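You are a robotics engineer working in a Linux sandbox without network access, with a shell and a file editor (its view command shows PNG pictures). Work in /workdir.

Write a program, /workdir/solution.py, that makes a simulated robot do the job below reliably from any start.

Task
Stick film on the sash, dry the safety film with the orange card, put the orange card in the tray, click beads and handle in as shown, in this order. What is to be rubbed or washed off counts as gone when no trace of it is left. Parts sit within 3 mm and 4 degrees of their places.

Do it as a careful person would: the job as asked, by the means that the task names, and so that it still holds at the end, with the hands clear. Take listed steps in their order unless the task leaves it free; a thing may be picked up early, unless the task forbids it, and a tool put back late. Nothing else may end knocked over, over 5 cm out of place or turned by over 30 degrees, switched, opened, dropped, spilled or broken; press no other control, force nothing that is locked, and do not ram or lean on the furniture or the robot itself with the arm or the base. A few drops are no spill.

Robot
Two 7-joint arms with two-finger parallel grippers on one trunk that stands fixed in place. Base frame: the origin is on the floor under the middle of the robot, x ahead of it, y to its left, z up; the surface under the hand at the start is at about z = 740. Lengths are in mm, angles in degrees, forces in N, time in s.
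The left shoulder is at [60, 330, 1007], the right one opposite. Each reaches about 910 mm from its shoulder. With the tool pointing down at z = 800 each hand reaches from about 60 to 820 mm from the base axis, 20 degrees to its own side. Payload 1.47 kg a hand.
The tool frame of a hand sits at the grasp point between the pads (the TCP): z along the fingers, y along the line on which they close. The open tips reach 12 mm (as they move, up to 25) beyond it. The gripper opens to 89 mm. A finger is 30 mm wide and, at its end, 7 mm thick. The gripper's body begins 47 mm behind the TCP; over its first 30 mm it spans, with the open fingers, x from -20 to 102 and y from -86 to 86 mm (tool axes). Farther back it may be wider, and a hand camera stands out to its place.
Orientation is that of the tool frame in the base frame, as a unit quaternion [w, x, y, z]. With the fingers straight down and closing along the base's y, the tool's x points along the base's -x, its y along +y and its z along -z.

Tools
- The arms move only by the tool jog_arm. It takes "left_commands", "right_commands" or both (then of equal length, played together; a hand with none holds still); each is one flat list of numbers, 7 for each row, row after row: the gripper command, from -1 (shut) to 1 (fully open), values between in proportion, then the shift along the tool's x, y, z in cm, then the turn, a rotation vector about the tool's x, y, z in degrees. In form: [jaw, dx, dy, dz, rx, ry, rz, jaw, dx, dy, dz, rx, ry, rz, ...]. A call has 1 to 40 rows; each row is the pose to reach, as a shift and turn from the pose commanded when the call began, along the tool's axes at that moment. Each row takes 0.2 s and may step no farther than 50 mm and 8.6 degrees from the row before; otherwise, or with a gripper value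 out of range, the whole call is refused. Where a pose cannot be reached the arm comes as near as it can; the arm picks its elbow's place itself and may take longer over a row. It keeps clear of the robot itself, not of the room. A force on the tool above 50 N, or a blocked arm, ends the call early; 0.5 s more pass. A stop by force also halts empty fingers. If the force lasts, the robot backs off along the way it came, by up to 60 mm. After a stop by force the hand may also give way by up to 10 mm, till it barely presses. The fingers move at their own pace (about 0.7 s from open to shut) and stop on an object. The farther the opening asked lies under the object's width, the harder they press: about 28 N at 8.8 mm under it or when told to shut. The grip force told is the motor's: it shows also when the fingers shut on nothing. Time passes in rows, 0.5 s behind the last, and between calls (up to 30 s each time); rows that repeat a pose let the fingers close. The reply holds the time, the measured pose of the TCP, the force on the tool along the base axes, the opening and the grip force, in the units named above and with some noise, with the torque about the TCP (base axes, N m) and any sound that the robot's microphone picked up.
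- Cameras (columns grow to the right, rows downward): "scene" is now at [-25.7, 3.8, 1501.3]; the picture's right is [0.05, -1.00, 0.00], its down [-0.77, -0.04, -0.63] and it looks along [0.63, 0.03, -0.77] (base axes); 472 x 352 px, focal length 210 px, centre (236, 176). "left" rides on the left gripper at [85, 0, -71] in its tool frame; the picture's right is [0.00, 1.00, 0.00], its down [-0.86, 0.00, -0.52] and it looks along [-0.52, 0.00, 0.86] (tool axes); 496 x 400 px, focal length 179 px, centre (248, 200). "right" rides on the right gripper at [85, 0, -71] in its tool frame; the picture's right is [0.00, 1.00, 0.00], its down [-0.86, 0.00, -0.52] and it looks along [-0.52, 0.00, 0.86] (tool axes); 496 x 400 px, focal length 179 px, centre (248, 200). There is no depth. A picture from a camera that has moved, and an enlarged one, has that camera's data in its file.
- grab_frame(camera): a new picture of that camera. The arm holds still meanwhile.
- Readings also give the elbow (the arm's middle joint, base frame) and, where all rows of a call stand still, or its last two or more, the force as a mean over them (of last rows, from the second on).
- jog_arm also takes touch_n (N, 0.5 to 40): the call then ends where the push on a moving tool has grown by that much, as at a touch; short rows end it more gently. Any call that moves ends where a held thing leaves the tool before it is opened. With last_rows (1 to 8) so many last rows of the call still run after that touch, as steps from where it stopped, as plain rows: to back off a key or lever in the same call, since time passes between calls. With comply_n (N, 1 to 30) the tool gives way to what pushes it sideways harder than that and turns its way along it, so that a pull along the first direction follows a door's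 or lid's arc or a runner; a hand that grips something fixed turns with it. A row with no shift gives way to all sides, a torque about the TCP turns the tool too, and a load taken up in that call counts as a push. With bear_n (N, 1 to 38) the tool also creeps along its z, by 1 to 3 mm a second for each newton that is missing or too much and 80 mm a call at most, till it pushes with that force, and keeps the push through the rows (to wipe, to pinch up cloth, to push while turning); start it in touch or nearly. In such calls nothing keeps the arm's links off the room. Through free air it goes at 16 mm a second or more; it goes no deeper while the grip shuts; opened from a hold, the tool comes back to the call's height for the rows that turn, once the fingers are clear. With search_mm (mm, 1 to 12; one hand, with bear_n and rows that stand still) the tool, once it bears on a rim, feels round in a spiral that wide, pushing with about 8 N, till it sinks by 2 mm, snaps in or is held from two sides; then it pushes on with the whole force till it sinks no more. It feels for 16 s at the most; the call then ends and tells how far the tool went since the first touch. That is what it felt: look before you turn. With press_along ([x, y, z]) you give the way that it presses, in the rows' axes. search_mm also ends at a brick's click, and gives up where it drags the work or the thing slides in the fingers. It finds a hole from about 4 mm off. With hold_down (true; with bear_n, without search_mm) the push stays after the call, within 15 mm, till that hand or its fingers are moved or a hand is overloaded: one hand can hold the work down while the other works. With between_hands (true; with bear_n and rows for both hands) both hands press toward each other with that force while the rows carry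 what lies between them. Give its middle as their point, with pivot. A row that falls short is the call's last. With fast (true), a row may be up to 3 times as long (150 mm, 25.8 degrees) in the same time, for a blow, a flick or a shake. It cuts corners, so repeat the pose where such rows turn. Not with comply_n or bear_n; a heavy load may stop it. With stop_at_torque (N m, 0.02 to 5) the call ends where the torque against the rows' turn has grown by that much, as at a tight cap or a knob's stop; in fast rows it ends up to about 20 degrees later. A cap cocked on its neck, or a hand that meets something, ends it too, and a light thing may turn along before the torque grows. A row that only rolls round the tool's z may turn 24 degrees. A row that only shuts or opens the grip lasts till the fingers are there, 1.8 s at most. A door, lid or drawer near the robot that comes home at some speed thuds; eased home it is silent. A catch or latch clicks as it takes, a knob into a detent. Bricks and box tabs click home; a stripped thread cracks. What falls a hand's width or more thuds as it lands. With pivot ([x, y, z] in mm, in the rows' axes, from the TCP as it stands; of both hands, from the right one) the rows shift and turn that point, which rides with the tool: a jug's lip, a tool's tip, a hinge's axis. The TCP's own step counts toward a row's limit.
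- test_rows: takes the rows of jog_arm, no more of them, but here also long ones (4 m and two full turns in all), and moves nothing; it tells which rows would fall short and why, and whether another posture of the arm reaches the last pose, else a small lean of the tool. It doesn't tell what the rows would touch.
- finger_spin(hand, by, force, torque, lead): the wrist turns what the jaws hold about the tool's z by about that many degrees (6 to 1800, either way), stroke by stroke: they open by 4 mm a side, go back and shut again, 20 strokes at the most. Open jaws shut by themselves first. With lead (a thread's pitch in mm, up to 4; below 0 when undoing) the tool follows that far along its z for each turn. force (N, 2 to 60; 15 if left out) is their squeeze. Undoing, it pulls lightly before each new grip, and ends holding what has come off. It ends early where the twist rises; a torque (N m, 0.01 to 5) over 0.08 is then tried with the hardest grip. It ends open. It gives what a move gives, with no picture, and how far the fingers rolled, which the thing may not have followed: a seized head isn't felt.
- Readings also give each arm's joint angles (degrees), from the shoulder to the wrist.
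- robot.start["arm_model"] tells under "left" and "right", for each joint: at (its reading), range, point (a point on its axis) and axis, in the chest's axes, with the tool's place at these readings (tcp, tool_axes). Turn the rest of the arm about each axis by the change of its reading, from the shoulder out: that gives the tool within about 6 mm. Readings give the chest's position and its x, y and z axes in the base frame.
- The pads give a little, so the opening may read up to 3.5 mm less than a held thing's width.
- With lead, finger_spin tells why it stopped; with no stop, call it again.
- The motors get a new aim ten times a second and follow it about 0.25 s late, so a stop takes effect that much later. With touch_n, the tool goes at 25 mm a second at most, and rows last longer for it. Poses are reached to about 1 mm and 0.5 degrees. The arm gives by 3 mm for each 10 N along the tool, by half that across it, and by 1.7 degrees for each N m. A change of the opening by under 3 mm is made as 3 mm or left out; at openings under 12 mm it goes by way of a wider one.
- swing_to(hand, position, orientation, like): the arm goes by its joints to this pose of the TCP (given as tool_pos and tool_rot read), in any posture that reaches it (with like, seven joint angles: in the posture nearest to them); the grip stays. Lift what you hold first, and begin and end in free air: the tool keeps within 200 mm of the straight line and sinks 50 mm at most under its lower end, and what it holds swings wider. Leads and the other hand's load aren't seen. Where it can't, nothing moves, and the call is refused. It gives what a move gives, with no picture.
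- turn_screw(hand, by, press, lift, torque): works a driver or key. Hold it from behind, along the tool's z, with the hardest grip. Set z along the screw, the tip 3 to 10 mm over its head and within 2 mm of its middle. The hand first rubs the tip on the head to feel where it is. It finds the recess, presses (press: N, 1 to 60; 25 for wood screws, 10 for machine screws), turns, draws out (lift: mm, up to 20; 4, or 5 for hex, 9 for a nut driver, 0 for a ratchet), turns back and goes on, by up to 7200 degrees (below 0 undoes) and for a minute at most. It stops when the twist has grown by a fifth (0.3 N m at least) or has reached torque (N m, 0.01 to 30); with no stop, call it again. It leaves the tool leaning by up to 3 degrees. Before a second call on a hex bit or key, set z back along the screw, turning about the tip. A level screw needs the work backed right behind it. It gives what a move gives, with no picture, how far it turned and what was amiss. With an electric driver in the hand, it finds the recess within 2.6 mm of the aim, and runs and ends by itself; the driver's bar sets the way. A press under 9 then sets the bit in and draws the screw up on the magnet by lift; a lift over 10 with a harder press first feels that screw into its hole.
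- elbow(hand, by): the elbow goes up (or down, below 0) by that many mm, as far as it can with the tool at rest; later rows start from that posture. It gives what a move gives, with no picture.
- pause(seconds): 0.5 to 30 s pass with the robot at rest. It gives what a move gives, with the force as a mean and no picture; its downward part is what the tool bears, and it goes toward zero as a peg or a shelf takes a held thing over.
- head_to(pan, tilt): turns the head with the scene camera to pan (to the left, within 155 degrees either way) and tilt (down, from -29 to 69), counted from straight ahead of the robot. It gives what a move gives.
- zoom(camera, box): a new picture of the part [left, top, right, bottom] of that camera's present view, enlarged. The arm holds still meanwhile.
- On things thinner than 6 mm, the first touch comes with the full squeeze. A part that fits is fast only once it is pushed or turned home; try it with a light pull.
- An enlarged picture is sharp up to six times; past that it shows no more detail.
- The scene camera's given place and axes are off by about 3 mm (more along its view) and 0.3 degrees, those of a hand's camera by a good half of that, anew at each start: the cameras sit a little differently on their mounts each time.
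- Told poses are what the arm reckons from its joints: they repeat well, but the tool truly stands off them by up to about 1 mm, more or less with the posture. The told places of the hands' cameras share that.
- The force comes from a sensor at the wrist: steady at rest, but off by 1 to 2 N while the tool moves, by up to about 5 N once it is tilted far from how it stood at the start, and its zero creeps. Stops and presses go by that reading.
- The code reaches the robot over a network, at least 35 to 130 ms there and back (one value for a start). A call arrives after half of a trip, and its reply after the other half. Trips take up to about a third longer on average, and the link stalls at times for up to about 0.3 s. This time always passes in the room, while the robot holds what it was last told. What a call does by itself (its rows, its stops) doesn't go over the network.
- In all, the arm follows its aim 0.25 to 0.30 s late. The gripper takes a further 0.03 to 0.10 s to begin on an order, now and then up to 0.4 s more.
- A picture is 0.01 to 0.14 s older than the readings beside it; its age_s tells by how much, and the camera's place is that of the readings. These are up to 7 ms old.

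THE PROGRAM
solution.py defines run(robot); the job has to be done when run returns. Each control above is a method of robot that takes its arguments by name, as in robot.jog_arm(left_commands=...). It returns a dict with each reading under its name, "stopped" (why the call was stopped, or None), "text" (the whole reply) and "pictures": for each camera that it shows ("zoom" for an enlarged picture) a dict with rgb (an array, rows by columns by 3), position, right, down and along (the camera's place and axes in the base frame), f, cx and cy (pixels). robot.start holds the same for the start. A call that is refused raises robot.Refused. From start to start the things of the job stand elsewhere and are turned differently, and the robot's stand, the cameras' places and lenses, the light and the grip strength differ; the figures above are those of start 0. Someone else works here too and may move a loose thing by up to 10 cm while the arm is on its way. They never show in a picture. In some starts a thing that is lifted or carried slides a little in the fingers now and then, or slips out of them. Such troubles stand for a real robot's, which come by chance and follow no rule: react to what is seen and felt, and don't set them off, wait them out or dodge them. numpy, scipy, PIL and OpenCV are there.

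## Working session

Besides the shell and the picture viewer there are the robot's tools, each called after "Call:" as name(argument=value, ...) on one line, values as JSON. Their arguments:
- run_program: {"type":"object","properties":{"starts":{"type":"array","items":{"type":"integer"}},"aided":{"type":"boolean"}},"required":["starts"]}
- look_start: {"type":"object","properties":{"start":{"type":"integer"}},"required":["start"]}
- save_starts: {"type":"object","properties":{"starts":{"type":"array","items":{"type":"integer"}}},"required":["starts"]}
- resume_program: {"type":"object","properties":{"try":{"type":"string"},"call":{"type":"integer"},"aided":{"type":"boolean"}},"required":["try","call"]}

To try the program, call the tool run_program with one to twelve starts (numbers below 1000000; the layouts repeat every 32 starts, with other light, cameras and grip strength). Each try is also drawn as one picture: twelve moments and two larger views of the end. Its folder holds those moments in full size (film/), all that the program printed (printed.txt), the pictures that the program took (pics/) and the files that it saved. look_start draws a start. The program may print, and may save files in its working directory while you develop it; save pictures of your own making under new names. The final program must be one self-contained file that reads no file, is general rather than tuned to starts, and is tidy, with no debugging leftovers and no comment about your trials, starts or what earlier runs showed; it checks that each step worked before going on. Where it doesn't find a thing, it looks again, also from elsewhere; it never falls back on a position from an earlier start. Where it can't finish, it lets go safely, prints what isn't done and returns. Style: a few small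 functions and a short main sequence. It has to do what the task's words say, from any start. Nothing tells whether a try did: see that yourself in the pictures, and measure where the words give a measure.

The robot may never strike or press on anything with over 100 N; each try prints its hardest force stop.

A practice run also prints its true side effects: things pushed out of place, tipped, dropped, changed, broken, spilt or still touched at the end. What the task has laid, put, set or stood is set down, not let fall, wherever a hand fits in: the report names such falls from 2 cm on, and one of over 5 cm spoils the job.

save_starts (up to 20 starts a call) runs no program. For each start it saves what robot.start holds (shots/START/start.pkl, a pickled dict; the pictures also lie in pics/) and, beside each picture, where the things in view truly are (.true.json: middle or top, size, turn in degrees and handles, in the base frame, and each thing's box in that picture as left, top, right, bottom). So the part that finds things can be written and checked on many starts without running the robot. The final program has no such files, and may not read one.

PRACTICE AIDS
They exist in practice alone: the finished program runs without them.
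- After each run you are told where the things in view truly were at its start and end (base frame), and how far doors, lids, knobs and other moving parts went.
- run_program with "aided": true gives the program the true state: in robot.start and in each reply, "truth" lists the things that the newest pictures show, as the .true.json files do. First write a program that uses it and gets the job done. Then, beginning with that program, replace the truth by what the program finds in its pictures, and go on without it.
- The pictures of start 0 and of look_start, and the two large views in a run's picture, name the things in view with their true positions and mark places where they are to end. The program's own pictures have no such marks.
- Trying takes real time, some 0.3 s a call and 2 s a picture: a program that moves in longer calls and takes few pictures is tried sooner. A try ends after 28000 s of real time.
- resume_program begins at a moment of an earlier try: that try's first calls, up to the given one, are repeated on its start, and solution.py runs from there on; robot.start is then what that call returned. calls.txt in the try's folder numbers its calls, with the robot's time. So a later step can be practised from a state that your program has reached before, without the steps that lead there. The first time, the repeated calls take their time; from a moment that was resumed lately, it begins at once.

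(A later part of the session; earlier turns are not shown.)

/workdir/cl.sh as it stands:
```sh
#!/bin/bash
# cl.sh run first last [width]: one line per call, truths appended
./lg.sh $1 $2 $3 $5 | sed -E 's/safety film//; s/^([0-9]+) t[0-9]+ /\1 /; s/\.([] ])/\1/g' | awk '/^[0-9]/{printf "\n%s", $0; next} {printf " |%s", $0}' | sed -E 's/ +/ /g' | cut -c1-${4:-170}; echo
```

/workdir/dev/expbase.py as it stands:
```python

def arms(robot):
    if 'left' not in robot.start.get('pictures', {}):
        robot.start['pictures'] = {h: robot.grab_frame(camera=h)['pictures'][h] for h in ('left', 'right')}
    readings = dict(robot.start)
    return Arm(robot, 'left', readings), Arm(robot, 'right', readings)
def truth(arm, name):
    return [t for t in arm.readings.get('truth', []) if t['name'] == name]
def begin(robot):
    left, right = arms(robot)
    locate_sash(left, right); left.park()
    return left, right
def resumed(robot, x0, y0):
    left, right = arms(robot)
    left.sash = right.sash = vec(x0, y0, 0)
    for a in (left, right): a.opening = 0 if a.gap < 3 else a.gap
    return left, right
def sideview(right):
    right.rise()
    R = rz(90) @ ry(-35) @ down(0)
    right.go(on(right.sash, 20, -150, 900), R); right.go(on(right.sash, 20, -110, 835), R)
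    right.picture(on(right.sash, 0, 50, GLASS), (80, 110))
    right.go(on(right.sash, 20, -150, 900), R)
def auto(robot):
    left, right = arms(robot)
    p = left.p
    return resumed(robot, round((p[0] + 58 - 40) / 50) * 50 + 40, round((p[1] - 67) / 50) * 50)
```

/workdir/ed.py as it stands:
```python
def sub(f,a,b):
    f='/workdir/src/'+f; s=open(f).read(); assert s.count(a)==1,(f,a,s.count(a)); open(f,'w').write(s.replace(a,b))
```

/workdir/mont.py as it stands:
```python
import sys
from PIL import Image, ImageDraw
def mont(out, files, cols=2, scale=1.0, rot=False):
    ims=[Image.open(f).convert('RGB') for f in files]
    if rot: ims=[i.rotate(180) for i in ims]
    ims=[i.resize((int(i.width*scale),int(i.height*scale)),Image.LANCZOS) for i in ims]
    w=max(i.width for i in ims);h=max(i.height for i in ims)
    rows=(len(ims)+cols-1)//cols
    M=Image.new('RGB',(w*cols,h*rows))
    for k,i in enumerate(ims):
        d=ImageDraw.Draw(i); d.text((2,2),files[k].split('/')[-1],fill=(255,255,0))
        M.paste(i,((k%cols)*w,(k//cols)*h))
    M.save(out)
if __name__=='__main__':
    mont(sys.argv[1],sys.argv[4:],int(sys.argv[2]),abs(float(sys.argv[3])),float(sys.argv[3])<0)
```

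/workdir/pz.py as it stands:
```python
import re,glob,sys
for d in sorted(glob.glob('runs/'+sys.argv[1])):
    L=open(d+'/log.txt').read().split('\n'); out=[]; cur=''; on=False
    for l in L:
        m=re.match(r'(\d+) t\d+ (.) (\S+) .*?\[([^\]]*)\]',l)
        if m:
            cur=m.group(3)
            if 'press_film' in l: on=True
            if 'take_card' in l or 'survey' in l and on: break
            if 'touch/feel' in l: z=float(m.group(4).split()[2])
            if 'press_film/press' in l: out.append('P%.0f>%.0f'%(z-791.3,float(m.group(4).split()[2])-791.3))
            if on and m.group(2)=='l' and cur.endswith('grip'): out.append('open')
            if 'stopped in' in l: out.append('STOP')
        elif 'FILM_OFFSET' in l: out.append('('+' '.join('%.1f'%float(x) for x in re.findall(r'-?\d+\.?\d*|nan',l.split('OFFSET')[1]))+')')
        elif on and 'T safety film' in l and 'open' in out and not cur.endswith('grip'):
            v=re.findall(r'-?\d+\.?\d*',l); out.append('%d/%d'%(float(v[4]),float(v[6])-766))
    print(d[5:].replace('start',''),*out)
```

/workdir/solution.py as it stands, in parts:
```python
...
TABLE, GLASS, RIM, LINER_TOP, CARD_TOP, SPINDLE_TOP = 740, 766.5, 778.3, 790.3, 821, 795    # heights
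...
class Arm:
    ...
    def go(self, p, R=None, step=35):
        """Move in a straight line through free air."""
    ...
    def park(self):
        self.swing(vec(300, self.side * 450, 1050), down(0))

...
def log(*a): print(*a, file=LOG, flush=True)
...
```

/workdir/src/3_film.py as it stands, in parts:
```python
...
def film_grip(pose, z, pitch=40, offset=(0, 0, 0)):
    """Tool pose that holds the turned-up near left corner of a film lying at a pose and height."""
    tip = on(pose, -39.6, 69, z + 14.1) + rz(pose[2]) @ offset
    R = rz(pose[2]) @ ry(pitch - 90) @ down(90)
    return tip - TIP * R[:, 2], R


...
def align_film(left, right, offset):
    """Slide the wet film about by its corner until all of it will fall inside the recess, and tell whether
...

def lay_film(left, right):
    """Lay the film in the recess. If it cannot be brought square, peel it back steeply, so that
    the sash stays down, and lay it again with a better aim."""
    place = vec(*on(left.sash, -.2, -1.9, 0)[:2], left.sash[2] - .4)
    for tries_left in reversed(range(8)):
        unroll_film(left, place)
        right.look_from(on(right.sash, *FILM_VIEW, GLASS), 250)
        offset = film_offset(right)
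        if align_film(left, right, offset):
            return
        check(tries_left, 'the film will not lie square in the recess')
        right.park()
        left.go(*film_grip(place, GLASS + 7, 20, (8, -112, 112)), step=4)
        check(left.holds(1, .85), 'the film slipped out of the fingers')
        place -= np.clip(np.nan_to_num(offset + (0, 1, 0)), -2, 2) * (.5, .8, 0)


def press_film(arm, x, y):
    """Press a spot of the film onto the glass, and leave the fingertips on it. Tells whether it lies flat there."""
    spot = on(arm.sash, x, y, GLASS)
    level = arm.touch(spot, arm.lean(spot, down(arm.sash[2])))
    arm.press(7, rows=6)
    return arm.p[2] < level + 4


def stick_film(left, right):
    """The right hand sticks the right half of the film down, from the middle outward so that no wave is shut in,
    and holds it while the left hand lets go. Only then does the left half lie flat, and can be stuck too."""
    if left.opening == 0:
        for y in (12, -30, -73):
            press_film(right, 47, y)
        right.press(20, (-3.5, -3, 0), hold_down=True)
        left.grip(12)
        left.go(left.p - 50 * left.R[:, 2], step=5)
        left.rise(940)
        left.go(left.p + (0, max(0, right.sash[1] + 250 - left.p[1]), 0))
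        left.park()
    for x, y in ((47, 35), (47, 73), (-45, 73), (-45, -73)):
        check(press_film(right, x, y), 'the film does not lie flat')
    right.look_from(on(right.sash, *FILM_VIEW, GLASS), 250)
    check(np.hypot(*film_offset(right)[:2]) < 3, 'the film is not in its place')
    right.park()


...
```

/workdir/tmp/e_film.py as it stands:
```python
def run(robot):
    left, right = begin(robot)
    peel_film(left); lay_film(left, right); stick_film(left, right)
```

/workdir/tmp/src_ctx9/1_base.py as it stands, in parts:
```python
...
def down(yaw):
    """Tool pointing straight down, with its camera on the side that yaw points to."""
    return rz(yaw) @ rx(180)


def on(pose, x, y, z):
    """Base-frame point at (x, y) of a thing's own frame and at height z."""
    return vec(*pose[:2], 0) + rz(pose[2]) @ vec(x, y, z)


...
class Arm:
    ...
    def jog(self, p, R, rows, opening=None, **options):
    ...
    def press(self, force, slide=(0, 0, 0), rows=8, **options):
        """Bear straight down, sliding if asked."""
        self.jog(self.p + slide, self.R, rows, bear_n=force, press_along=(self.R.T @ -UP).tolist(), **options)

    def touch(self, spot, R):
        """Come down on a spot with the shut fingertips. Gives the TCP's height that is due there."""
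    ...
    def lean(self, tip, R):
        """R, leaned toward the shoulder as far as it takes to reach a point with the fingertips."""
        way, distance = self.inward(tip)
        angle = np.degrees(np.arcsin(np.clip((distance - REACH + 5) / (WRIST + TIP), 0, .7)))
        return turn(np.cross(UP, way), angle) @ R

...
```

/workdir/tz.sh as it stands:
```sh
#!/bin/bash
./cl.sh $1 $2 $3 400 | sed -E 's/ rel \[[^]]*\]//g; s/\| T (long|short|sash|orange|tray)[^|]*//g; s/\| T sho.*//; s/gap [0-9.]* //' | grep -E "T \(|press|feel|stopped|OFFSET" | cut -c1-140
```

```bash
cd /workdir && for r in $(ls runs | tail -2); do echo == $r; ./tz.sh $r 0 30 | grep -v picture; grep OFFSET runs/$r/log.txt; done; ./tz.sh 100_start87 42 62
```

```text
== 106_start87
1 l [581.6 117.3 805.3] F [4 -4 -1] | T (642, 50, 786) -89 7 (766, 805) 
2 l grip [581.1 117.2 805.8] F [0 0 0] | T (642, 50, 784) -89 9 (766, 802)
3 l go [541.1 120.2 835.6] F [0 0 0] | T (641, 51, 769) -89 5 (766, 771)
7 l go [543 300.4 939.3] F [0 0 0] | T (641, 51, 768) -89 5 (766, 771)
      FILM_OFFSET [0.84 0.84 0.75]
== 107_start25
1 l [628.5 18.3 803.7] F [4 -3 -1] | T (688, -50, 785) -90 5 (766, 803) 
2 l grip [628.3 18.4 803.6] F [0 0 0] | T (688, -49, 782) -90 5 (766, 798)
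3 l go [588.9 20.2 835.9] F [0 1 0] | T (688, -49, 768) -90 0 (766, 769)
42 l unroll_film/feel {'t': 2} [582.9 117.2 803.6] F [0 0 0] | T (642, 50, 785) -90 6 (766, 804)
45 r film_offset/picture [581.8 -37 927.9] F [0 0 0] | refine [640.39 50 0.16] 1 1.0 | refine [642.03 50.05 0.57] 1 1.0 | FILM_OFFSET [1.64 
49 r touch/feel {'t': 3} [683.8 59.3 793] F [0 0 1] TOUCH | T (642, 50, 785) -89 8 (766, 804)
50 r press_film/press {'b': 7} [684.3 59.6 792.8] F [-3 -2 7] 
55 r touch/feel {'t': 3} [686 19.3 792.5] F [0 0 1] TOUCH
56 r press_film/press {'b': 7} [686.2 19.4 792.4] F [-3 -2 7] | T (642, 50, 785) -90 8 (766, 804)
61 r touch/feel {'t': 3} [687.4 -23.1 791.5] F [0 0 1] TOUCH
62 r press_film/press {'b': 7} [687.5 -23 791.4] F [-3 -2 7] | T (642, 50, 785) -90 7 (766, 804)
```

```bash
cd /workdir && python3 - <<'EOF'
from ed import sub
sub('3_film.py', "right.press(20, (-3.5, -3, 0), hold_down=True)", "right.press(20, (-2.5, -2, 0), hold_down=True)\n        left.jog(left.p + (-1.2, 1.5, 0), left.R, 4)")
sub('3_film.py', "arm.press(7, rows=6)", "arm.press(7, (-1.2, -1.2, 0), rows=6)")
EOF
./exp.sh < tmp/e_film.py
```

```text
(no output)
```

Call:
run_program(starts=[87,119,151,153,185,117,149,114,112,294,118,120], aided=true)

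```text
start 87: the program ran to its end; ended at 164 s after 106 calls; force stops 0; side effects: none; picture: runs/108_start87/film.png
truly, at the start (base frame, mm): safety film middle [694.0, 360.0, 790.0], turned -90.0 degrees; orange card middle [513.0, 285.0, 785.0], turned -90.0 degrees; tray top [535.0, 438.0, 744.0], turned -85.0 degrees; long bead middle [771.0, -274.0, 745.0], turned -96.0 degrees; short bead middle [463.0, 31.0, 745.0], turned 1.0 degrees; long bead middle [813.0, -59.0, 745.0], turned -106.0 degrees; short bead middle [554.0, -165.0, 745.0], turned -65.0 degrees; sash handle middle [644.0, -267.0, 749.0], turned 118.0 degrees; small sash middle [640.0, 50.0, 773.0], turned -90.0 degrees; drip tray middle [535.0, 438.0, 751.0], turned -85.0 degrees
truly, at the end (base frame, mm): safety film middle [641.0, 49.0, 767.0], turned -89.0 degrees; orange card middle [513.0, 285.0, 785.0], turned -90.0 degrees; tray top [535.0, 438.0, 744.0], turned -85.0 degrees; long bead middle [771.0, -274.0, 745.0], turned -96.0 degrees; short bead middle [463.0, 31.0, 745.0], turned 1.0 degrees; long bead middle [813.0, -59.0, 745.0], turned -106.0 degrees; short bead middle [554.0, -165.0, 745.0], turned -65.0 degrees; sash handle middle [644.0, -267.0, 749.0], turned 118.0 degrees; drip tray middle [535.0, 438.0, 751.0], turned -85.0 degrees

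start 119: the program ran to its end; ended at 175 s after 101 calls; force stops 0; side effects: none; picture: runs/108_start119/film.png
truly, at the start (base frame, mm): safety film middle [694.0, 360.0, 790.0], turned -90.0 degrees; orange card middle [513.0, 285.0, 785.0], turned -90.0 degrees; tray top [535.0, 438.0, 744.0], turned -85.0 degrees; long bead middle [771.0, -274.0, 745.0], turned -96.0 degrees; short bead middle [463.0, 31.0, 745.0], turned 1.0 degrees; long bead middle [813.0, -59.0, 745.0], turned -106.0 degrees; short bead middle [554.0, -165.0, 745.0], turned -65.0 degrees; sash handle middle [644.0, -267.0, 749.0], turned 118.0 degrees; small sash middle [640.0, 50.0, 773.0], turned -90.0 degrees; drip tray middle [535.0, 438.0, 751.0], turned -85.0 degrees
truly, at the end (base frame, mm): safety film middle [640.0, 49.0, 767.0], turned -90.0 degrees; orange card middle [513.0, 285.0, 785.0], turned -90.0 degrees; tray top [535.0, 438.0, 744.0], turned -85.0 degrees; long bead middle [771.0, -274.0, 745.0], turned -96.0 degrees; short bead middle [463.0, 31.0, 745.0], turned 1.0 degrees; long bead middle [813.0, -59.0, 745.0], turned -106.0 degrees; short bead middle [554.0, -165.0, 745.0], turned -65.0 degrees; sash handle middle [644.0, -267.0, 749.0], turned 118.0 degrees; drip tray middle [535.0, 438.0, 751.0], turned -85.0 degrees

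start 151: the program ran to its end; ended at 176 s after 102 calls; force stops 0; side effects: none; picture: runs/108_start151/film.png
truly, at the start (base frame, mm): safety film middle [694.0, 360.0, 790.0], turned -90.0 degrees; orange card middle [513.0, 285.0, 785.0], turned -90.0 degrees; tray top [535.0, 437.0, 744.0], turned -85.0 degrees; long bead middle [771.0, -274.0, 745.0], turned -96.0 degrees; short bead middle [463.0, 31.0, 745.0], turned 1.0 degrees; long bead middle [813.0, -59.0, 745.0], turned -106.0 degrees; short bead middle [554.0, -165.0, 745.0], turned -65.0 degrees; sash handle middle [644.0, -267.0, 749.0], turned 118.0 degrees; drip tray middle [535.0, 437.0, 751.0], turned -85.0 degrees; small sash middle [640.0, 50.0, 773.0], turned -90.0 degrees
truly, at the end (base frame, mm): safety film middle [640.0, 49.0, 767.0], turned -90.0 degrees; orange card middle [513.0, 285.0, 785.0], turned -90.0 degrees; tray top [535.0, 437.0, 744.0], turned -85.0 degrees; long bead middle [771.0, -274.0, 745.0], turned -96.0 degrees; short bead middle [463.0, 31.0, 745.0], turned 1.0 degrees; long bead middle [813.0, -59.0, 745.0], turned -106.0 degrees; short bead middle [554.0, -165.0, 745.0], turned -65.0 degrees; sash handle middle [644.0, -267.0, 749.0], turned 118.0 degrees; drip tray middle [535.0, 437.0, 751.0], turned -85.0 degrees

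start 153: the program ran to its end; ended at 172 s after 101 calls; force stops 0; side effects: none; picture: runs/108_start153/film.png
truly, at the start (base frame, mm): safety film middle [744.0, 260.0, 790.0], turned -90.0 degrees; orange card middle [563.0, 185.0, 785.0], turned -90.0 degrees; tray top [583.0, 326.0, 744.0], turned -100.0 degrees; long bead middle [751.0, -385.0, 745.0], turned 86.0 degrees; short bead middle [649.0, -311.0, 745.0], turned -124.0 degrees; long bead middle [708.0, -230.0, 745.0], turned -178.0 degrees; short bead middle [633.0, -522.0, 745.0], turned -126.0 degrees; sash handle middle [527.0, -277.0, 749.0], turned -46.0 degrees; drip tray middle [583.0, 326.0, 751.0], turned -100.0 degrees
truly, at the end (base frame, mm): safety film middle [692.0, -50.0, 767.0], turned -90.0 degrees; orange card middle [563.0, 185.0, 785.0], turned -90.0 degrees; tray top [583.0, 326.0, 744.0], turned -100.0 degrees; long bead middle [751.0, -385.0, 745.0], turned 86.0 degrees; short bead middle [649.0, -311.0, 745.0], turned -124.0 degrees; long bead middle [708.0, -230.0, 745.0], turned -178.0 degrees; short bead middle [633.0, -522.0, 745.0], turned -126.0 degrees; sash handle middle [527.0, -277.0, 749.0], turned -46.0 degrees; drip tray middle [583.0, 326.0, 751.0], turned -100.0 degrees

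start 185: the program ran to its end; ended at 170 s after 101 calls; force stops 0; side effects: none; picture: runs/108_start185/film.png
truly, at the start (base frame, mm): safety film middle [744.0, 260.0, 790.0], turned -90.0 degrees; orange card middle [563.0, 185.0, 785.0], turned -90.0 degrees; tray top [583.0, 326.0, 744.0], turned -100.0 degrees; long bead middle [751.0, -385.0, 745.0], turned 86.0 degrees; short bead middle [648.0, -311.0, 745.0], turned -124.0 degrees; long bead middle [708.0, -231.0, 745.0], turned -178.0 degrees; short bead middle [633.0, -522.0, 745.0], turned -126.0 degrees; sash handle middle [527.0, -278.0, 749.0], turned -47.0 degrees; drip tray middle [583.0, 326.0, 751.0], turned -100.0 degrees; small sash middle [690.0, -50.0, 773.0], turned -90.0 degrees
truly, at the end (base frame, mm): safety film middle [689.0, -52.0, 767.0], turned -90.0 degrees; orange card middle [563.0, 185.0, 785.0], turned -90.0 degrees; tray top [583.0, 326.0, 744.0], turned -100.0 degrees; long bead middle [751.0, -385.0, 745.0], turned 86.0 degrees; short bead middle [648.0, -311.0, 745.0], turned -124.0 degrees; long bead middle [708.0, -231.0, 745.0], turned -178.0 degrees; short bead middle [633.0, -522.0, 745.0], turned -126.0 degrees; sash handle middle [527.0, -278.0, 749.0], turned -47.0 degrees; drip tray middle [583.0, 326.0, 751.0], turned -100.0 degrees

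start 117: the program ran to its end; ended at 207 s after 134 calls; force stops 0; side effects: none; picture: runs/108_start117/film.png
truly, at the start (base frame, mm): safety film middle [644.0, 360.0, 790.0], turned -90.0 degrees; orange card middle [463.0, 285.0, 785.0], turned -90.0 degrees; tray top [491.0, 481.0, 744.0], turned -85.0 degrees; long bead middle [536.0, -128.0, 745.0], turned 179.0 degrees; short bead middle [671.0, -313.0, 745.0], turned 41.0 degrees; long bead middle [773.0, -298.0, 745.0], turned 104.0 degrees; short bead middle [765.0, -53.0, 745.0], turned 163.0 degrees; sash handle middle [552.0, -259.0, 749.0], turned 118.0 degrees; drip tray middle [491.0, 481.0, 751.0], turned -85.0 degrees; small sash middle [590.0, 50.0, 773.0], turned -90.0 degrees
truly, at the end (base frame, mm): safety film middle [589.0, 48.0, 767.0], turned -90.0 degrees; orange card middle [463.0, 285.0, 785.0], turned -90.0 degrees; tray top [491.0, 481.0, 744.0], turned -85.0 degrees; long bead middle [536.0, -128.0, 745.0], turned 179.0 degrees; short bead middle [671.0, -313.0, 745.0], turned 41.0 degrees; long bead middle [773.0, -298.0, 745.0], turned 104.0 degrees; short bead middle [765.0, -53.0, 745.0], turned 163.0 degrees; sash handle middle [552.0, -259.0, 749.0], turned 118.0 degrees; drip tray middle [491.0, 481.0, 751.0], turned -85.0 degrees

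start 149: the program ran to its end; ended at 168 s after 101 calls; force stops 0; side effects: none; picture: runs/108_start149/film.png
truly, at the start (base frame, mm): safety film middle [644.0, 360.0, 790.0], turned -90.0 degrees; orange card middle [463.0, 285.0, 785.0], turned -90.0 degrees; tray top [491.0, 481.0, 744.0], turned -85.0 degrees; long bead middle [536.0, -128.0, 745.0], turned 179.0 degrees; short bead middle [671.0, -313.0, 745.0], turned 41.0 degrees; long bead middle [773.0, -298.0, 745.0], turned 104.0 degrees; short bead middle [765.0, -53.0, 745.0], turned 163.0 degrees; sash handle middle [552.0, -259.0, 749.0], turned 118.0 degrees; small sash middle [590.0, 50.0, 773.0], turned -90.0 degrees; drip tray middle [491.0, 481.0, 751.0], turned -85.0 degrees
truly, at the end (base frame, mm): safety film middle [591.0, 49.0, 767.0], turned -90.0 degrees; orange card middle [463.0, 285.0, 785.0], turned -90.0 degrees; tray top [491.0, 481.0, 744.0], turned -85.0 degrees; long bead middle [536.0, -128.0, 745.0], turned 179.0 degrees; short bead middle [671.0, -313.0, 745.0], turned 41.0 degrees; long bead middle [773.0, -298.0, 745.0], turned 104.0 degrees; short bead middle [765.0, -53.0, 745.0], turned 163.0 degrees; sash handle middle [552.0, -259.0, 749.0], turned 118.0 degrees; drip tray middle [491.0, 481.0, 751.0], turned -85.0 degrees

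start 114: the program ran to its end; ended at 231 s after 144 calls; force stops 0; side effects: none; picture: runs/108_start114/film.png
truly, at the start (base frame, mm): safety film middle [644.0, 310.0, 790.0], turned -90.0 degrees; orange card middle [463.0, 235.0, 785.0], turned -90.0 degrees; tray top [486.0, 418.0, 744.0], turned -82.0 degrees; long bead middle [733.0, -376.0, 745.0], turned 70.0 degrees; short bead middle [522.0, -259.0, 745.0], turned -100.0 degrees; long bead middle [529.0, -458.0, 745.0], turned 101.0 degrees; short bead middle [606.0, -364.0, 745.0], turned 24.0 degrees; sash handle middle [421.0, -128.0, 749.0], turned -109.0 degrees; drip tray middle [486.0, 418.0, 751.0], turned -82.0 degrees
truly, at the end (base frame, mm): safety film middle [591.0, 0.0, 767.0], turned -90.0 degrees; orange card middle [463.0, 235.0, 785.0], turned -90.0 degrees; tray top [486.0, 418.0, 744.0], turned -82.0 degrees; long bead middle [733.0, -376.0, 745.0], turned 70.0 degrees; short bead middle [522.0, -259.0, 745.0], turned -100.0 degrees; long bead middle [529.0, -458.0, 745.0], turned 101.0 degrees; short bead middle [606.0, -364.0, 745.0], turned 24.0 degrees; sash handle middle [421.0, -128.0, 749.0], turned -109.0 degrees; drip tray middle [486.0, 418.0, 751.0], turned -82.0 degrees

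start 112: the program ran to its end; ended at 165 s after 101 calls; force stops 0; side effects: none; picture: runs/108_start112/film.png
truly, at the start (base frame, mm): safety film middle [694.0, 210.0, 790.0], turned -90.0 degrees; orange card middle [513.0, 135.0, 785.0], turned -90.0 degrees; tray top [515.0, 275.0, 744.0], turned -87.0 degrees; long bead middle [795.0, -298.0, 750.0], turned -99.0 degrees; short bead middle [487.0, -213.0, 745.0], turned -10.0 degrees; long bead middle [737.0, -389.0, 745.0], turned 95.0 degrees; short bead middle [586.0, -429.0, 745.0], turned -12.0 degrees; sash handle middle [463.0, -43.0, 749.0], turned -51.0 degrees; small sash middle [640.0, -100.0, 773.0], turned -90.0 degrees; drip tray middle [515.0, 275.0, 751.0], turned -87.0 degrees
truly, at the end (base frame, mm): safety film middle [640.0, -101.0, 767.0], turned -90.0 degrees; orange card middle [513.0, 135.0, 785.0], turned -90.0 degrees; tray top [515.0, 275.0, 744.0], turned -87.0 degrees; long bead middle [795.0, -298.0, 750.0], turned -99.0 degrees; short bead middle [487.0, -213.0, 745.0], turned -10.0 degrees; long bead middle [737.0, -389.0, 745.0], turned 95.0 degrees; short bead middle [586.0, -429.0, 745.0], turned -12.0 degrees; sash handle middle [463.0, -43.0, 749.0], turned -51.0 degrees; drip tray middle [515.0, 275.0, 751.0], turned -87.0 degrees

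start 294: the program ran to its end; ended at 168 s after 111 calls; force stops 0; side effects: none; picture: runs/108_start294/film.png
truly, at the start (base frame, mm): safety film middle [644.0, 310.0, 790.0], turned -90.0 degrees; orange card middle [463.0, 235.0, 785.0], turned -90.0 degrees; tray top [524.0, 433.0, 744.0], turned -85.0 degrees; long bead middle [557.0, -244.0, 745.0], turned 159.0 degrees; short bead middle [626.0, -431.0, 745.0], turned 71.0 degrees; long bead middle [698.0, -353.0, 745.0], turned -170.0 degrees; short bead middle [759.0, -135.0, 745.0], turned 174.0 degrees; sash handle middle [437.0, 2.0, 749.0], turned -76.0 degrees; drip tray middle [524.0, 433.0, 751.0], turned -85.0 degrees; small sash middle [590.0, 0.0, 773.0], turned -90.0 degrees
truly, at the end (base frame, mm): safety film middle [592.0, -2.0, 767.0], turned -90.0 degrees; orange card middle [463.0, 235.0, 785.0], turned -90.0 degrees; tray top [524.0, 433.0, 744.0], turned -85.0 degrees; long bead middle [557.0, -244.0, 745.0], turned 159.0 degrees; short bead middle [626.0, -431.0, 745.0], turned 71.0 degrees; long bead middle [698.0, -353.0, 745.0], turned -170.0 degrees; short bead middle [759.0, -135.0, 745.0], turned 174.0 degrees; sash handle middle [437.0, 2.0, 749.0], turned -76.0 degrees; drip tray middle [524.0, 433.0, 751.0], turned -85.0 degrees

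start 118: the program ran to its end; ended at 174 s after 101 calls; force stops 0; side effects: none; picture: runs/108_start118/film.png
truly, at the start (base frame, mm): safety film middle [694.0, 260.0, 790.0], turned -90.0 degrees; orange card middle [513.0, 185.0, 785.0], turned -90.0 degrees; tray top [506.0, 380.0, 744.0], turned -91.0 degrees; long bead middle [602.0, -463.0, 745.0], turned 16.0 degrees; short bead middle [459.0, -77.0, 745.0], turned -22.0 degrees; long bead middle [856.0, -390.0, 745.0], turned -179.0 degrees; short bead middle [548.0, -312.0, 745.0], turned -116.0 degrees; sash handle middle [667.0, -299.0, 749.0], turned -122.0 degrees; drip tray middle [506.0, 380.0, 751.0], turned -91.0 degrees; small sash middle [640.0, -50.0, 773.0], turned -90.0 degrees
truly, at the end (base frame, mm): safety film middle [641.0, -51.0, 767.0], turned -89.0 degrees; orange card middle [513.0, 185.0, 785.0], turned -90.0 degrees; tray top [506.0, 380.0, 744.0], turned -91.0 degrees; long bead middle [602.0, -463.0, 745.0], turned 16.0 degrees; short bead middle [459.0, -77.0, 745.0], turned -22.0 degrees; long bead middle [856.0, -390.0, 745.0], turned -179.0 degrees; short bead middle [548.0, -312.0, 745.0], turned -116.0 degrees; sash handle middle [667.0, -299.0, 749.0], turned -122.0 degrees; drip tray middle [506.0, 380.0, 751.0], turned -91.0 degrees

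start 120: the program ran to its end; ended at 192 s after 119 calls; force stops 0; side effects: sash film is still touched; picture: runs/108_start120/film.png
truly, at the start (base frame, mm): safety film middle [594.0, 260.0, 790.0], turned -90.0 degrees; orange card middle [413.0, 185.0, 785.0], turned -90.0 degrees; tray top [459.0, 342.0, 744.0], turned -82.0 degrees; long bead middle [523.0, -464.0, 745.0], turned 128.0 degrees; short bead middle [484.0, -287.0, 745.0], turned 89.0 degrees; long bead middle [711.0, -347.0, 745.0], turned -15.0 degrees; short bead middle [527.0, -334.0, 750.0], turned -95.0 degrees; sash handle middle [382.0, -262.0, 749.0], turned 104.0 degrees; small sash middle [540.0, -50.0, 773.0], turned -90.0 degrees; drip tray middle [459.0, 342.0, 751.0], turned -82.0 degrees
truly, at the end (base frame, mm): safety film middle [539.0, -48.0, 776.0], turned -91.0 degrees; orange card middle [413.0, 185.0, 785.0], turned -90.0 degrees; tray top [459.0, 342.0, 744.0], turned -82.0 degrees; long bead middle [523.0, -464.0, 745.0], turned 128.0 degrees; short bead middle [484.0, -287.0, 745.0], turned 89.0 degrees; long bead middle [711.0, -347.0, 745.0], turned -15.0 degrees; short bead middle [527.0, -334.0, 750.0], turned -95.0 degrees; sash handle middle [382.0, -262.0, 749.0], turned 104.0 degrees; small sash middle [540.0, -50.0, 773.0], turned -90.0 degrees; drip tray middle [459.0, 342.0, 751.0], turned -82.0 degrees; sash leaflet middle [849.0, -53.0, 873.0], turned -88.0 degrees
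GAVE UP the film does not lie flat
```

```bash
cd /workdir; python3 pz.py '108*'; grep -h "stick_film" runs/108*/log.txt | grep " l stick_film  " | cut -c1-70
```

```text
108_112 (0.7 -0.8 -0.6) P0>0 P-0>-0 P0>-0 open 0/2 0/1 P0>-0 P0>-0 P-0>-0 P0>-0 (0.4 -0.8 -0.2)
108_114 (1.7 1.6 0.5) (1.5 1.6 0.5) (1.5 1.5 0.5) (1.5 1.5 0.5) (1.5 1.6 0.5) (1.5 1.5 0.6) (1.5 1.5 0.6) (1.5 1.6 0.5) (nan nan nan) (1.7 -0.6 -0.4) (1.7 -0.6 -0.4) P4>1 P0>0 P1>0 open 4/4 0/1 P0>0 P1>1 P0>0 P0>0 (1.3 -0.6 -0.0)
108_117 (1.6 -0.8 0.7) (1.6 -0.8 0.6) (1.5 -0.7 0.7) (1.5 -0.9 0.7) (1.5 -0.8 0.7) (1.5 -0.8 0.7) (1.5 -0.8 0.7) (1.5 -0.8 0.7) (-1.3 -0.8 0.1) (-1.2 -0.8 -0.0) (-1.1 -0.6 -0.0) (-1.1 -0.5 -0.0) P4>-1 P-1>-1 P-1>-1 open 0/2 P0>0 P1>1 P-0>-1 P-0>-1 (-0.1 -0.8 -0.1)
108_118 (1.5 -0.7 0.5) P1>1 P0>0 P0>0 open 4/4 0/1 P1>1 P2>2 P1>0 P0>0 (1.6 -0.8 0.4)
108_119 (0.3 -1.5 -0.3) P4>2 P1>1 P-0>-0 open 0/2 0/1 P2>2 P3>2 P0>-0 P0>-0 (1.1 -1.0 -0.1)
108_120 (1.5 0.5 1.4) (1.4 0.3 1.4) (1.5 0.4 1.4) (1.4 0.4 1.3) (1.5 0.4 1.1) (1.5 0.3 1.1) (1.5 0.3 1.2) (1.5 0.3 1.2) (-0.1 -2.9 -0.9) (-1.1 -4.0 -0.5) (-0.7 -1.2 -0.8) P18>15 P-0>-0 P-0>-0 open 10/27 4/26 P3>2 P0>0 4/25 P24>16 4/20
108_149 (1.3 -0.9 -0.5) P3>0 P-0>-0 P-0>-0 open 7/6 5/5 P1>1 P2>1 P0>-0 5/4 0/1 P-0>-0 (1.9 -0.9 -0.3)
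108_151 (0.1 -0.5 -0.6) P2>2 P1>1 P-0>-0 open 0/2 P2>2 P3>2 P0>-0 P0>0 (0.1 -0.5 -0.4)
108_153 (1.4 -0.7 0.5) P8>3 P1>1 P0>0 open 0/1 P2>2 P3>3 P0>-0 P0>-0 (2.1 -0.3 0.1)
108_185 (-0.7 -1.0 -0.3) P6>2 P1>1 P0>0 open 4/5 0/1 P2>2 P3>2 P0>-0 P-0>-0 (-0.4 -1.3 0.0)
108_294 (0.2 0.2 1.2) (0.6 0.3 1.0) (0.6 0.2 1.0) (0.7 0.3 0.9) (0.7 0.3 0.9) (0.7 0.3 0.8) P1>1 P3>1 P1>1 open 0/1 P1>1 P2>2 P1>1 P1>1 (2.2 0.4 0.1)
108_87 (1.4 0.2 0.8) (1.3 0.3 0.8) (1.5 -0.6 0.5) P2>2 P1>1 P-0>-0 open 0/2 0/1 P2>2 P3>3 P0>0 P0>-0 (1.0 -0.9 0.7)
64 t110 l stick_film  [582.4 -30.5 803.2] F [ 2 -3  1] gap 0.4 q [ 44 
107 t175 l stick_film  [530.3  66.3 803.1] F [ 3 -4  0] gap 0.4 q [ 44
97 t152 l stick_film  [531.5 118.2 805.1] F [ 3 -3  0] gap 0.3 q [ 29 
64 t114 l stick_film  [581.8  18.6 804.5] F [ 2 -3  0] gap 0.4 q [ 40 
64 t114 l stick_film  [581.7 118.7 800.5] F [ 2 -2 -3] gap 0.4 q [ 17 
95 t153 l stick_film  [482.7  23.6 802.7] F [ 3 -3 -1] gap 0.8 q [-79 
64 t112 l stick_film  [533.9 118.7 802.6] F [ 3 -2 -1] gap 0.3 q [ 27 
65 t116 l stick_film  [582.3 117.1 804. ] F [ 3 -3  0] gap 0.4 q [ 17 
64 t112 l stick_film  [631.9  17.3 803.4] F [ 6 -5 -2] gap 0.8 q [ 30 
64 t112 l stick_film  [629.6  19.4 802.7] F [ 2 -2  0] gap 0.3 q [ 29 
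74 t114 l stick_film  [534.6  66.4 801.1] F [ 4 -5 -6] gap 0.4 q [ 43 
69 t109 l stick_film  [582.4 116.1 803.8] F [ 2 -2 -1] gap 0.3 q [ 17 
```

```bash
cd /workdir && ./tz.sh 108_start120 58 100 | cut -c1-130; ls runs/108_start120/pics | grep zoom.png | tail -4; python3 mont.py tmp/m.png 3 .9 $(ls runs/108_start120/pics/*zoom.png | tail -3)
```

```text
59 r film_offset/picture [481.4 -136.9 928.7] F [0 0 0] | refine [539.04 -49.65 0.21] 1 1.0 | refine [540.55 -49.33 1.39] 1 0.99 |
60 r park/swing [300.6 -449.7 1050.3] F [0 0 0] | T (542, -50, 785) -89 7 (766, 804)
61 l lay_film/go [487.4 -94.3 908.5] F [0 0 0] | T (567, -130, 851) -62 59 (778, 923)
62 l unroll_film/go [485.5 -92.2 986.7] F [0 -1 0] | T (568, -129, 936) -59 60 (861, 1011)
63 l unroll_film/go [484.9 -91.8 941.3] F [1 0 0] | T (566, -128, 889) -60 60 (814, 963)
64 l unroll_film/go [483.8 -52.2 917.3] F [0 0 0] | T (566, -89, 865) -60 60 (791, 940)
65 l unroll_film/go [482.7 -20.1 885.6] F [1 0 0] | T (561, -66, 831) -67 55 (766, 896)
66 l unroll_film/go [482.1 3.2 850.4] F [0 0 0] | T (549, -59, 810) -82 41 (766, 853)
67 l unroll_film/go [482.6 15 817.8] F [0 0 0] | T (541, -54, 794) -85 39 (766, 821)
68 l unroll_film/go [481.5 17.4 812.1] F [0 0 0] | T (537, -53, 791) -82 34 (766, 815)
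69 l unroll_film/feel {'t': 2} [482.8 18.4 803.6] F [1 2 1] TOUCH | T (538, -52, 787) -85 28 (766, 807)
70 r look_from/swing [480.9 -138.8 930] F [0 0 0] | T (537, -52, 786) -84 29 (766, 806)
71 r look_from/go [480.4 -135.5 928.8] F [0 0 0] | T (537, -52, 787) -84 30 (766, 807)
72 r film_offset/picture [480.4 -135.5 928.8] F [0 0 0] | refine [539.4 -50.08 0.14] 1 1.0 | refine [539.3 -52.95 -0.77] 1 0.86 | 
73 l lay_film/align_film [481.1 19 803.8] F [1 0 0] | T (535, -52, 787) -82 35 (766, 807)
74 r film_offset/picture [480.5 -135.6 928.8] F [0 0 0] | T (535, -52, 786) -82 35 (766, 807) | refine [539.35 -50.13 0.14] 1 1.0 
75 l lay_film/align_film [482.4 21.8 804] F [1 0 0] | T (537, -50, 787) -86 29 (766, 807)
76 r film_offset/picture [480.5 -135.6 928.8] F [0 0 0] | T (536, -50, 787) -86 30 (766, 807) | refine [539.45 -50.11 0.14] 1 1.0 
77 r touch/go [480.2 -135.8 938.6] F [0 0 0] | T (536, -50, 787) -85 31 (766, 807)
79 r touch/go [586.5 -37.1 826.3] F [0 0 0] | T (536, -50, 786) -85 31 (766, 806)
80 r touch/feel {'t': 3} [586.4 -37.7 809.4] F [1 -1 1] TOUCH | T (538, -48, 786) -87 26 (766, 806)
81 r press_film/press {'b': 7} [587.6 -37.8 806.5] F [4 0 6] | T (537, -48, 786) -88 21 (766, 805)
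82 r touch/go [584.4 -38.4 820] F [0 0 0] | T (538, -49, 786) -88 21 (766, 806)
86 r touch/feel {'t': 3} [585.6 -79.5 790.9] F [0 0 0] TOUCH | T (539, -48, 786) -91 15 (766, 806)
87 r press_film/press {'b': 7} [586.1 -79 790.8] F [-1 0 6] 
92 r touch/feel {'t': 3} [586.2 -122.8 791.1] F [1 0 0] TOUCH
93 r press_film/press {'b': 7} [586.2 -122.8 791] F [0 0 6] 
94 r stick_film/press {'b': 20} [586.2 -122.8 790.9] F [-4 0 20] 
95 l stick_film [482.7 23.6 802.7] F [3 -3 -1] | T (539, -48, 786) -91 16 (766, 806)
96 l stick_film/grip [482.4 23.9 802.8] F [0 0 0] | T (539, -48, 784) -91 10 (766, 802)
97 l stick_film/go [442.8 24.8 834.1] F [0 0 0] | T (539, -48, 780) -91 10 (766, 793)
073_zoom.png
089_zoom.png
091_zoom.png
094_zoom.png
```

View /workdir/tmp/m.png

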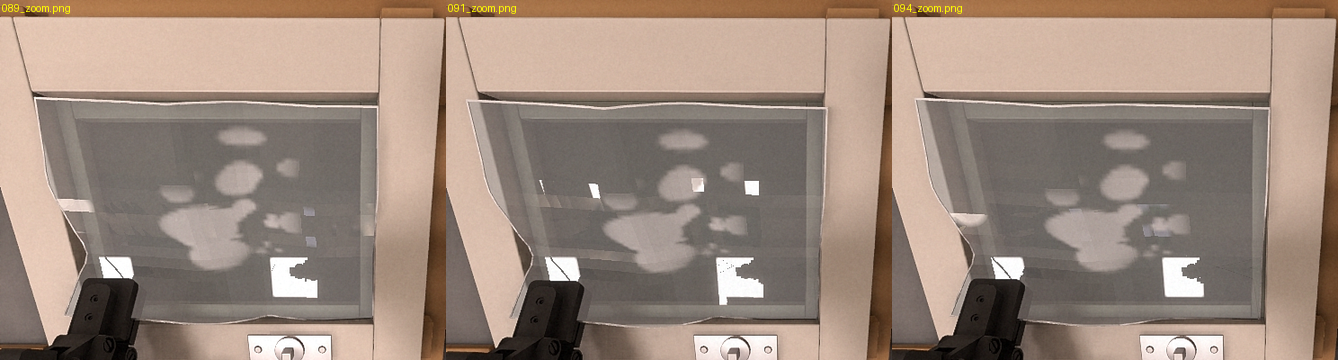

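```bash
cd /workdir && python3 - <<'EOF'
from ed import sub
sub('3_film.py', "right.press(20, (-2.5, -2, 0), hold_down=True)\n        left.jog(left.p + (-1.2, 1.5, 0), left.R, 4)", "right.press(20, (-3.5, -3, 0), hold_down=True)")
sub('3_film.py', "arm.press(7, (-1.2, -1.2, 0), rows=6)", "arm.press(7, rows=6)")
sub('3_film.py', "        if align_film(left, right, offset):\n", "        if align_film(left, right, offset) and press_film(right, 47, 12):\n")
sub('3_film.py', "for y in (12, -30, -73):", "for y in (-30, -73):")
EOF
./exp.sh <<'EOF'
def run(robot):
    left, right = resumed(robot, 540, -50)
    log('      OFFSET flat', press_film(right, 47, 12))
    right.park()
    left.go(*film_grip(left.sash, GLASS + 7, 20, (8, -112, 112)), step=4)
    lay_film(left, right); stick_film(left, right)
EOF
sed -i "s/if 'left' not in robot.start.get('pictures', {}):/if not {'left', 'right'} <= set(robot.start.get('pictures', {})):/" dev/expbase.py solution.py
```

```text
(no output)
```

Call:
resume_program(try="108_start120", call=76, aided=true)

```text
start 120: the program ran to its end; ended at 290 s after 108 calls; force stops 0; side effects: none; picture: runs/109_start120/film.png
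truly, at the start (base frame, mm): safety film middle [594.0, 260.0, 790.0], turned -90.0 degrees; orange card middle [413.0, 185.0, 785.0], turned -90.0 degrees; tray top [459.0, 342.0, 744.0], turned -82.0 degrees; long bead middle [523.0, -464.0, 745.0], turned 128.0 degrees; short bead middle [484.0, -287.0, 745.0], turned 89.0 degrees; long bead middle [711.0, -347.0, 745.0], turned -15.0 degrees; short bead middle [527.0, -334.0, 750.0], turned -95.0 degrees; sash handle middle [382.0, -262.0, 749.0], turned 104.0 degrees; small sash middle [540.0, -50.0, 773.0], turned -90.0 degrees; drip tray middle [459.0, 342.0, 751.0], turned -82.0 degrees
truly, at the end (base frame, mm): safety film middle [540.0, -51.0, 767.0], turned -91.0 degrees; orange card middle [413.0, 185.0, 785.0], turned -90.0 degrees; tray top [459.0, 342.0, 744.0], turned -82.0 degrees; long bead middle [523.0, -464.0, 745.0], turned 128.0 degrees; short bead middle [484.0, -287.0, 745.0], turned 89.0 degrees; long bead middle [711.0, -347.0, 745.0], turned -15.0 degrees; short bead middle [527.0, -334.0, 750.0], turned -95.0 degrees; sash handle middle [382.0, -262.0, 749.0], turned 104.0 degrees; drip tray middle [459.0, 342.0, 751.0], turned -82.0 degrees
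```

```bash
cd /workdir && python3 pz.py '109*'; ./tz.sh 109_start120 0 40 | cut -c1-120 | head -30
```

```text
109_120 P18>16 (-0.2 -2.5 -0.9) (0.9 -3.3 -0.4) (1.6 -0.8 0.5) (1.6 -0.9 0.5) (1.4 -1.7 0.2) P18>16 (-1.3 -0.7 0.2) (-0.4 -0.4 -0.1) P2>-0 P2>-0 P-0>-0 open 0/1 P-0>-0 P-0>-0 P-1>-1 P-0>-0 (0.3 -0.3 -0.9)
1 r touch/go [480.6 -135.7 938.9] F [0 0 0] | T (536, -50, 787) -85 31 (766, 807) 
4 r touch/feel {'t': 3} [587.4 -38.4 809.2] F [1 -1 1] TOUCH | T (537, -49, 786) -87 28 (766, 806)
5 r press_film/press {'b': 7} [588.9 -38.3 807.1] F [1 -1 6] | T (538, -48, 786) -88 24 (766, 806) | OFFSET flat False
6 r rise/go [586.5 -38.2 833.1] F [0 0 0] | T (538, -49, 786) -87 24 (766, 806)
9 r park/swing [300.7 -449.8 1049.9] F [0 0 0] | T (538, -49, 786) -86 24 (766, 806)
10 l go [486 -93.2 908.2] F [0 0 0] | T (566, -121, 848) -64 60 (778, 918)
11 l unroll_film/go [485.3 -92.5 987] F [1 0 0] | T (567, -131, 935) -62 58 (862, 1008)
12 l unroll_film/go [486.1 -91.6 941.2] F [1 0 0] | T (567, -127, 887) -61 60 (814, 960)
13 l unroll_film/go [484.4 -52.2 916.3] F [1 0 0] | T (565, -88, 862) -62 60 (789, 934)
14 l unroll_film/go [483.6 -20.6 887] F [1 0 0] | T (560, -65, 829) -71 55 (766, 891)
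15 l unroll_film/go [483.2 3.7 850.1] F [0 0 0] | T (551, -59, 810) -83 40 (766, 853)
16 l unroll_film/go [482.2 14.3 818.3] F [0 0 0] | T (540, -55, 794) -86 39 (766, 822)
17 l unroll_film/go [482.3 16.7 812.1] F [0 0 1] | T (538, -53, 791) -86 31 (766, 815)
18 l unroll_film/feel {'t': 2} [483.3 19.2 803.5] F [1 1 1] TOUCH | T (538, -52, 786) -85 27 (766, 806)
19 r look_from/swing [481.2 -138.7 929.4] F [0 0 0] | T (538, -53, 786) -85 27 (766, 806)
21 r film_offset/picture [482.3 -137.7 929.4] F [0 0 0] | refine [542.21 -49.28 0.11] 1 1.0 | refine [542.04 -51.81 -0.8
22 l lay_film/align_film [482.9 19.5 803.7] F [3 0 0] | T (538, -53, 786) -84 30 (766, 806)
23 r film_offset/picture [482.4 -137.9 929.4] F [0 0 0] | refine [542.1 -49.35 0.13] 1 1.0 | refine [542.97 -52.61 -0.24
24 l lay_film/align_film [481.9 21.6 803.6] F [4 0 0] | T (537, -50, 786) -81 36 (766, 806)
25 r film_offset/picture [482.4 -137.9 929.3] F [0 0 0] | refine [541.33 -49.26 0.16] 1 1.0 | refine [542.97 -50.07 0.69
27 r film_offset/picture [482.4 -137.9 929.4] F [0 0 0] | refine [541.36 -49.27 0.16] 1 1.0 | refine [542.97 -50.15 0.68
28 l lay_film/align_film [481.8 20.8 803.5] F [3 0 0] | T (537, -51, 786) -82 34 (766, 806)
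29 r film_offset/picture [482.4 -137.9 929.4] F [0 0 0] | refine [541.33 -49.25 0.15] 1 1.0 | refine [542.71 -50.93 0.38
32 r touch/go [587.8 -37.8 825.7] F [0 0 0] | T (537, -51, 786) -82 35 (766, 806)
33 r touch/feel {'t': 3} [588.2 -37.6 809.6] F [1 -1 0] TOUCH | T (537, -50, 786) -83 33 (766, 805)
34 r press_film/press {'b': 7} [589.6 -37.1 807] F [1 -2 7] | T (537, -48, 785) -85 30 (766, 804)
35 r rise/go [587.3 -37.5 831.5] F [0 0 0] | T (537, -51, 786) -88 20 (766, 806)
36 r rise/go [590 -37.4 837.8] F [0 0 0] | T (537, -51, 786) -88 18 (766, 806)
39 l lay_film/go [484.9 -94.5 907.6] F [0 -1 0] | T (553, -122, 844) -66 73 (776, 911)
40 l unroll_film/go [486.8 -91.5 986.7] F [0 0 0] | T (564, -131, 929) -70 56 (862, 995)
```

```bash
cd /workdir && python3 - <<'EOF'
from ed import sub
sub('3_film.py', '''def press_film(arm, x, y):
    """Press a spot of the film onto the glass, and leave the fingertips on it. Tells whether it lies flat there."""
    spot = on(arm.sash, x, y, GLASS)
    level = arm.touch(spot, arm.lean(spot, down(arm.sash[2])))
    arm.press(7, rows=6)
    return arm.p[2] < level + 4


''', '')
sub('3_film.py', '''def lay_film(left, right):
    """Lay the film in the recess. If it cannot be brought square, peel it back steeply, so that
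    the sash stays down, and lay it again with a better aim."""''', '''def press_film(arm, x, y):
    """Press a spot of the film onto the glass, and leave the fingertips on it. Tells whether it lies flat there."""
    spot = on(arm.sash, x, y, GLASS)
    level = arm.touch(spot, arm.lean(spot, down(arm.sash[2])))
    arm.press(7, rows=6)
    return arm.p[2] < level + 4


def lay_film(left, right):
    """Lay the film in the recess and press its middle down. If it cannot be brought square and flat,
    peel it back steeply, so that the sash stays down, and lay it again with a better aim."""''')
sub('3_film.py', '''    and holds it while the left hand lets go. Only then does the left half lie flat, and can be stuck too."""''', '''    and holds it hard, with a slight pull, so that it cannot turn while the left hand lets go. Only then
    does the left half lie flat, and can be stuck too."""''')
EOF
./build.sh dev; ls runs/087_start22 runs/087_start22/film
```

```text
runs/087_start22:
calls.txt
film
film.png
pics
printed.txt
solution.py

runs/087_start22/film:
00_0s.png
01_20s.png
02_60s.png
03_82s.png
04_119s.png
05_152s.png
06_218s.png
07_273s.png
08_377s.png
09_469s.png
10_612s.png
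11_650s.png
```

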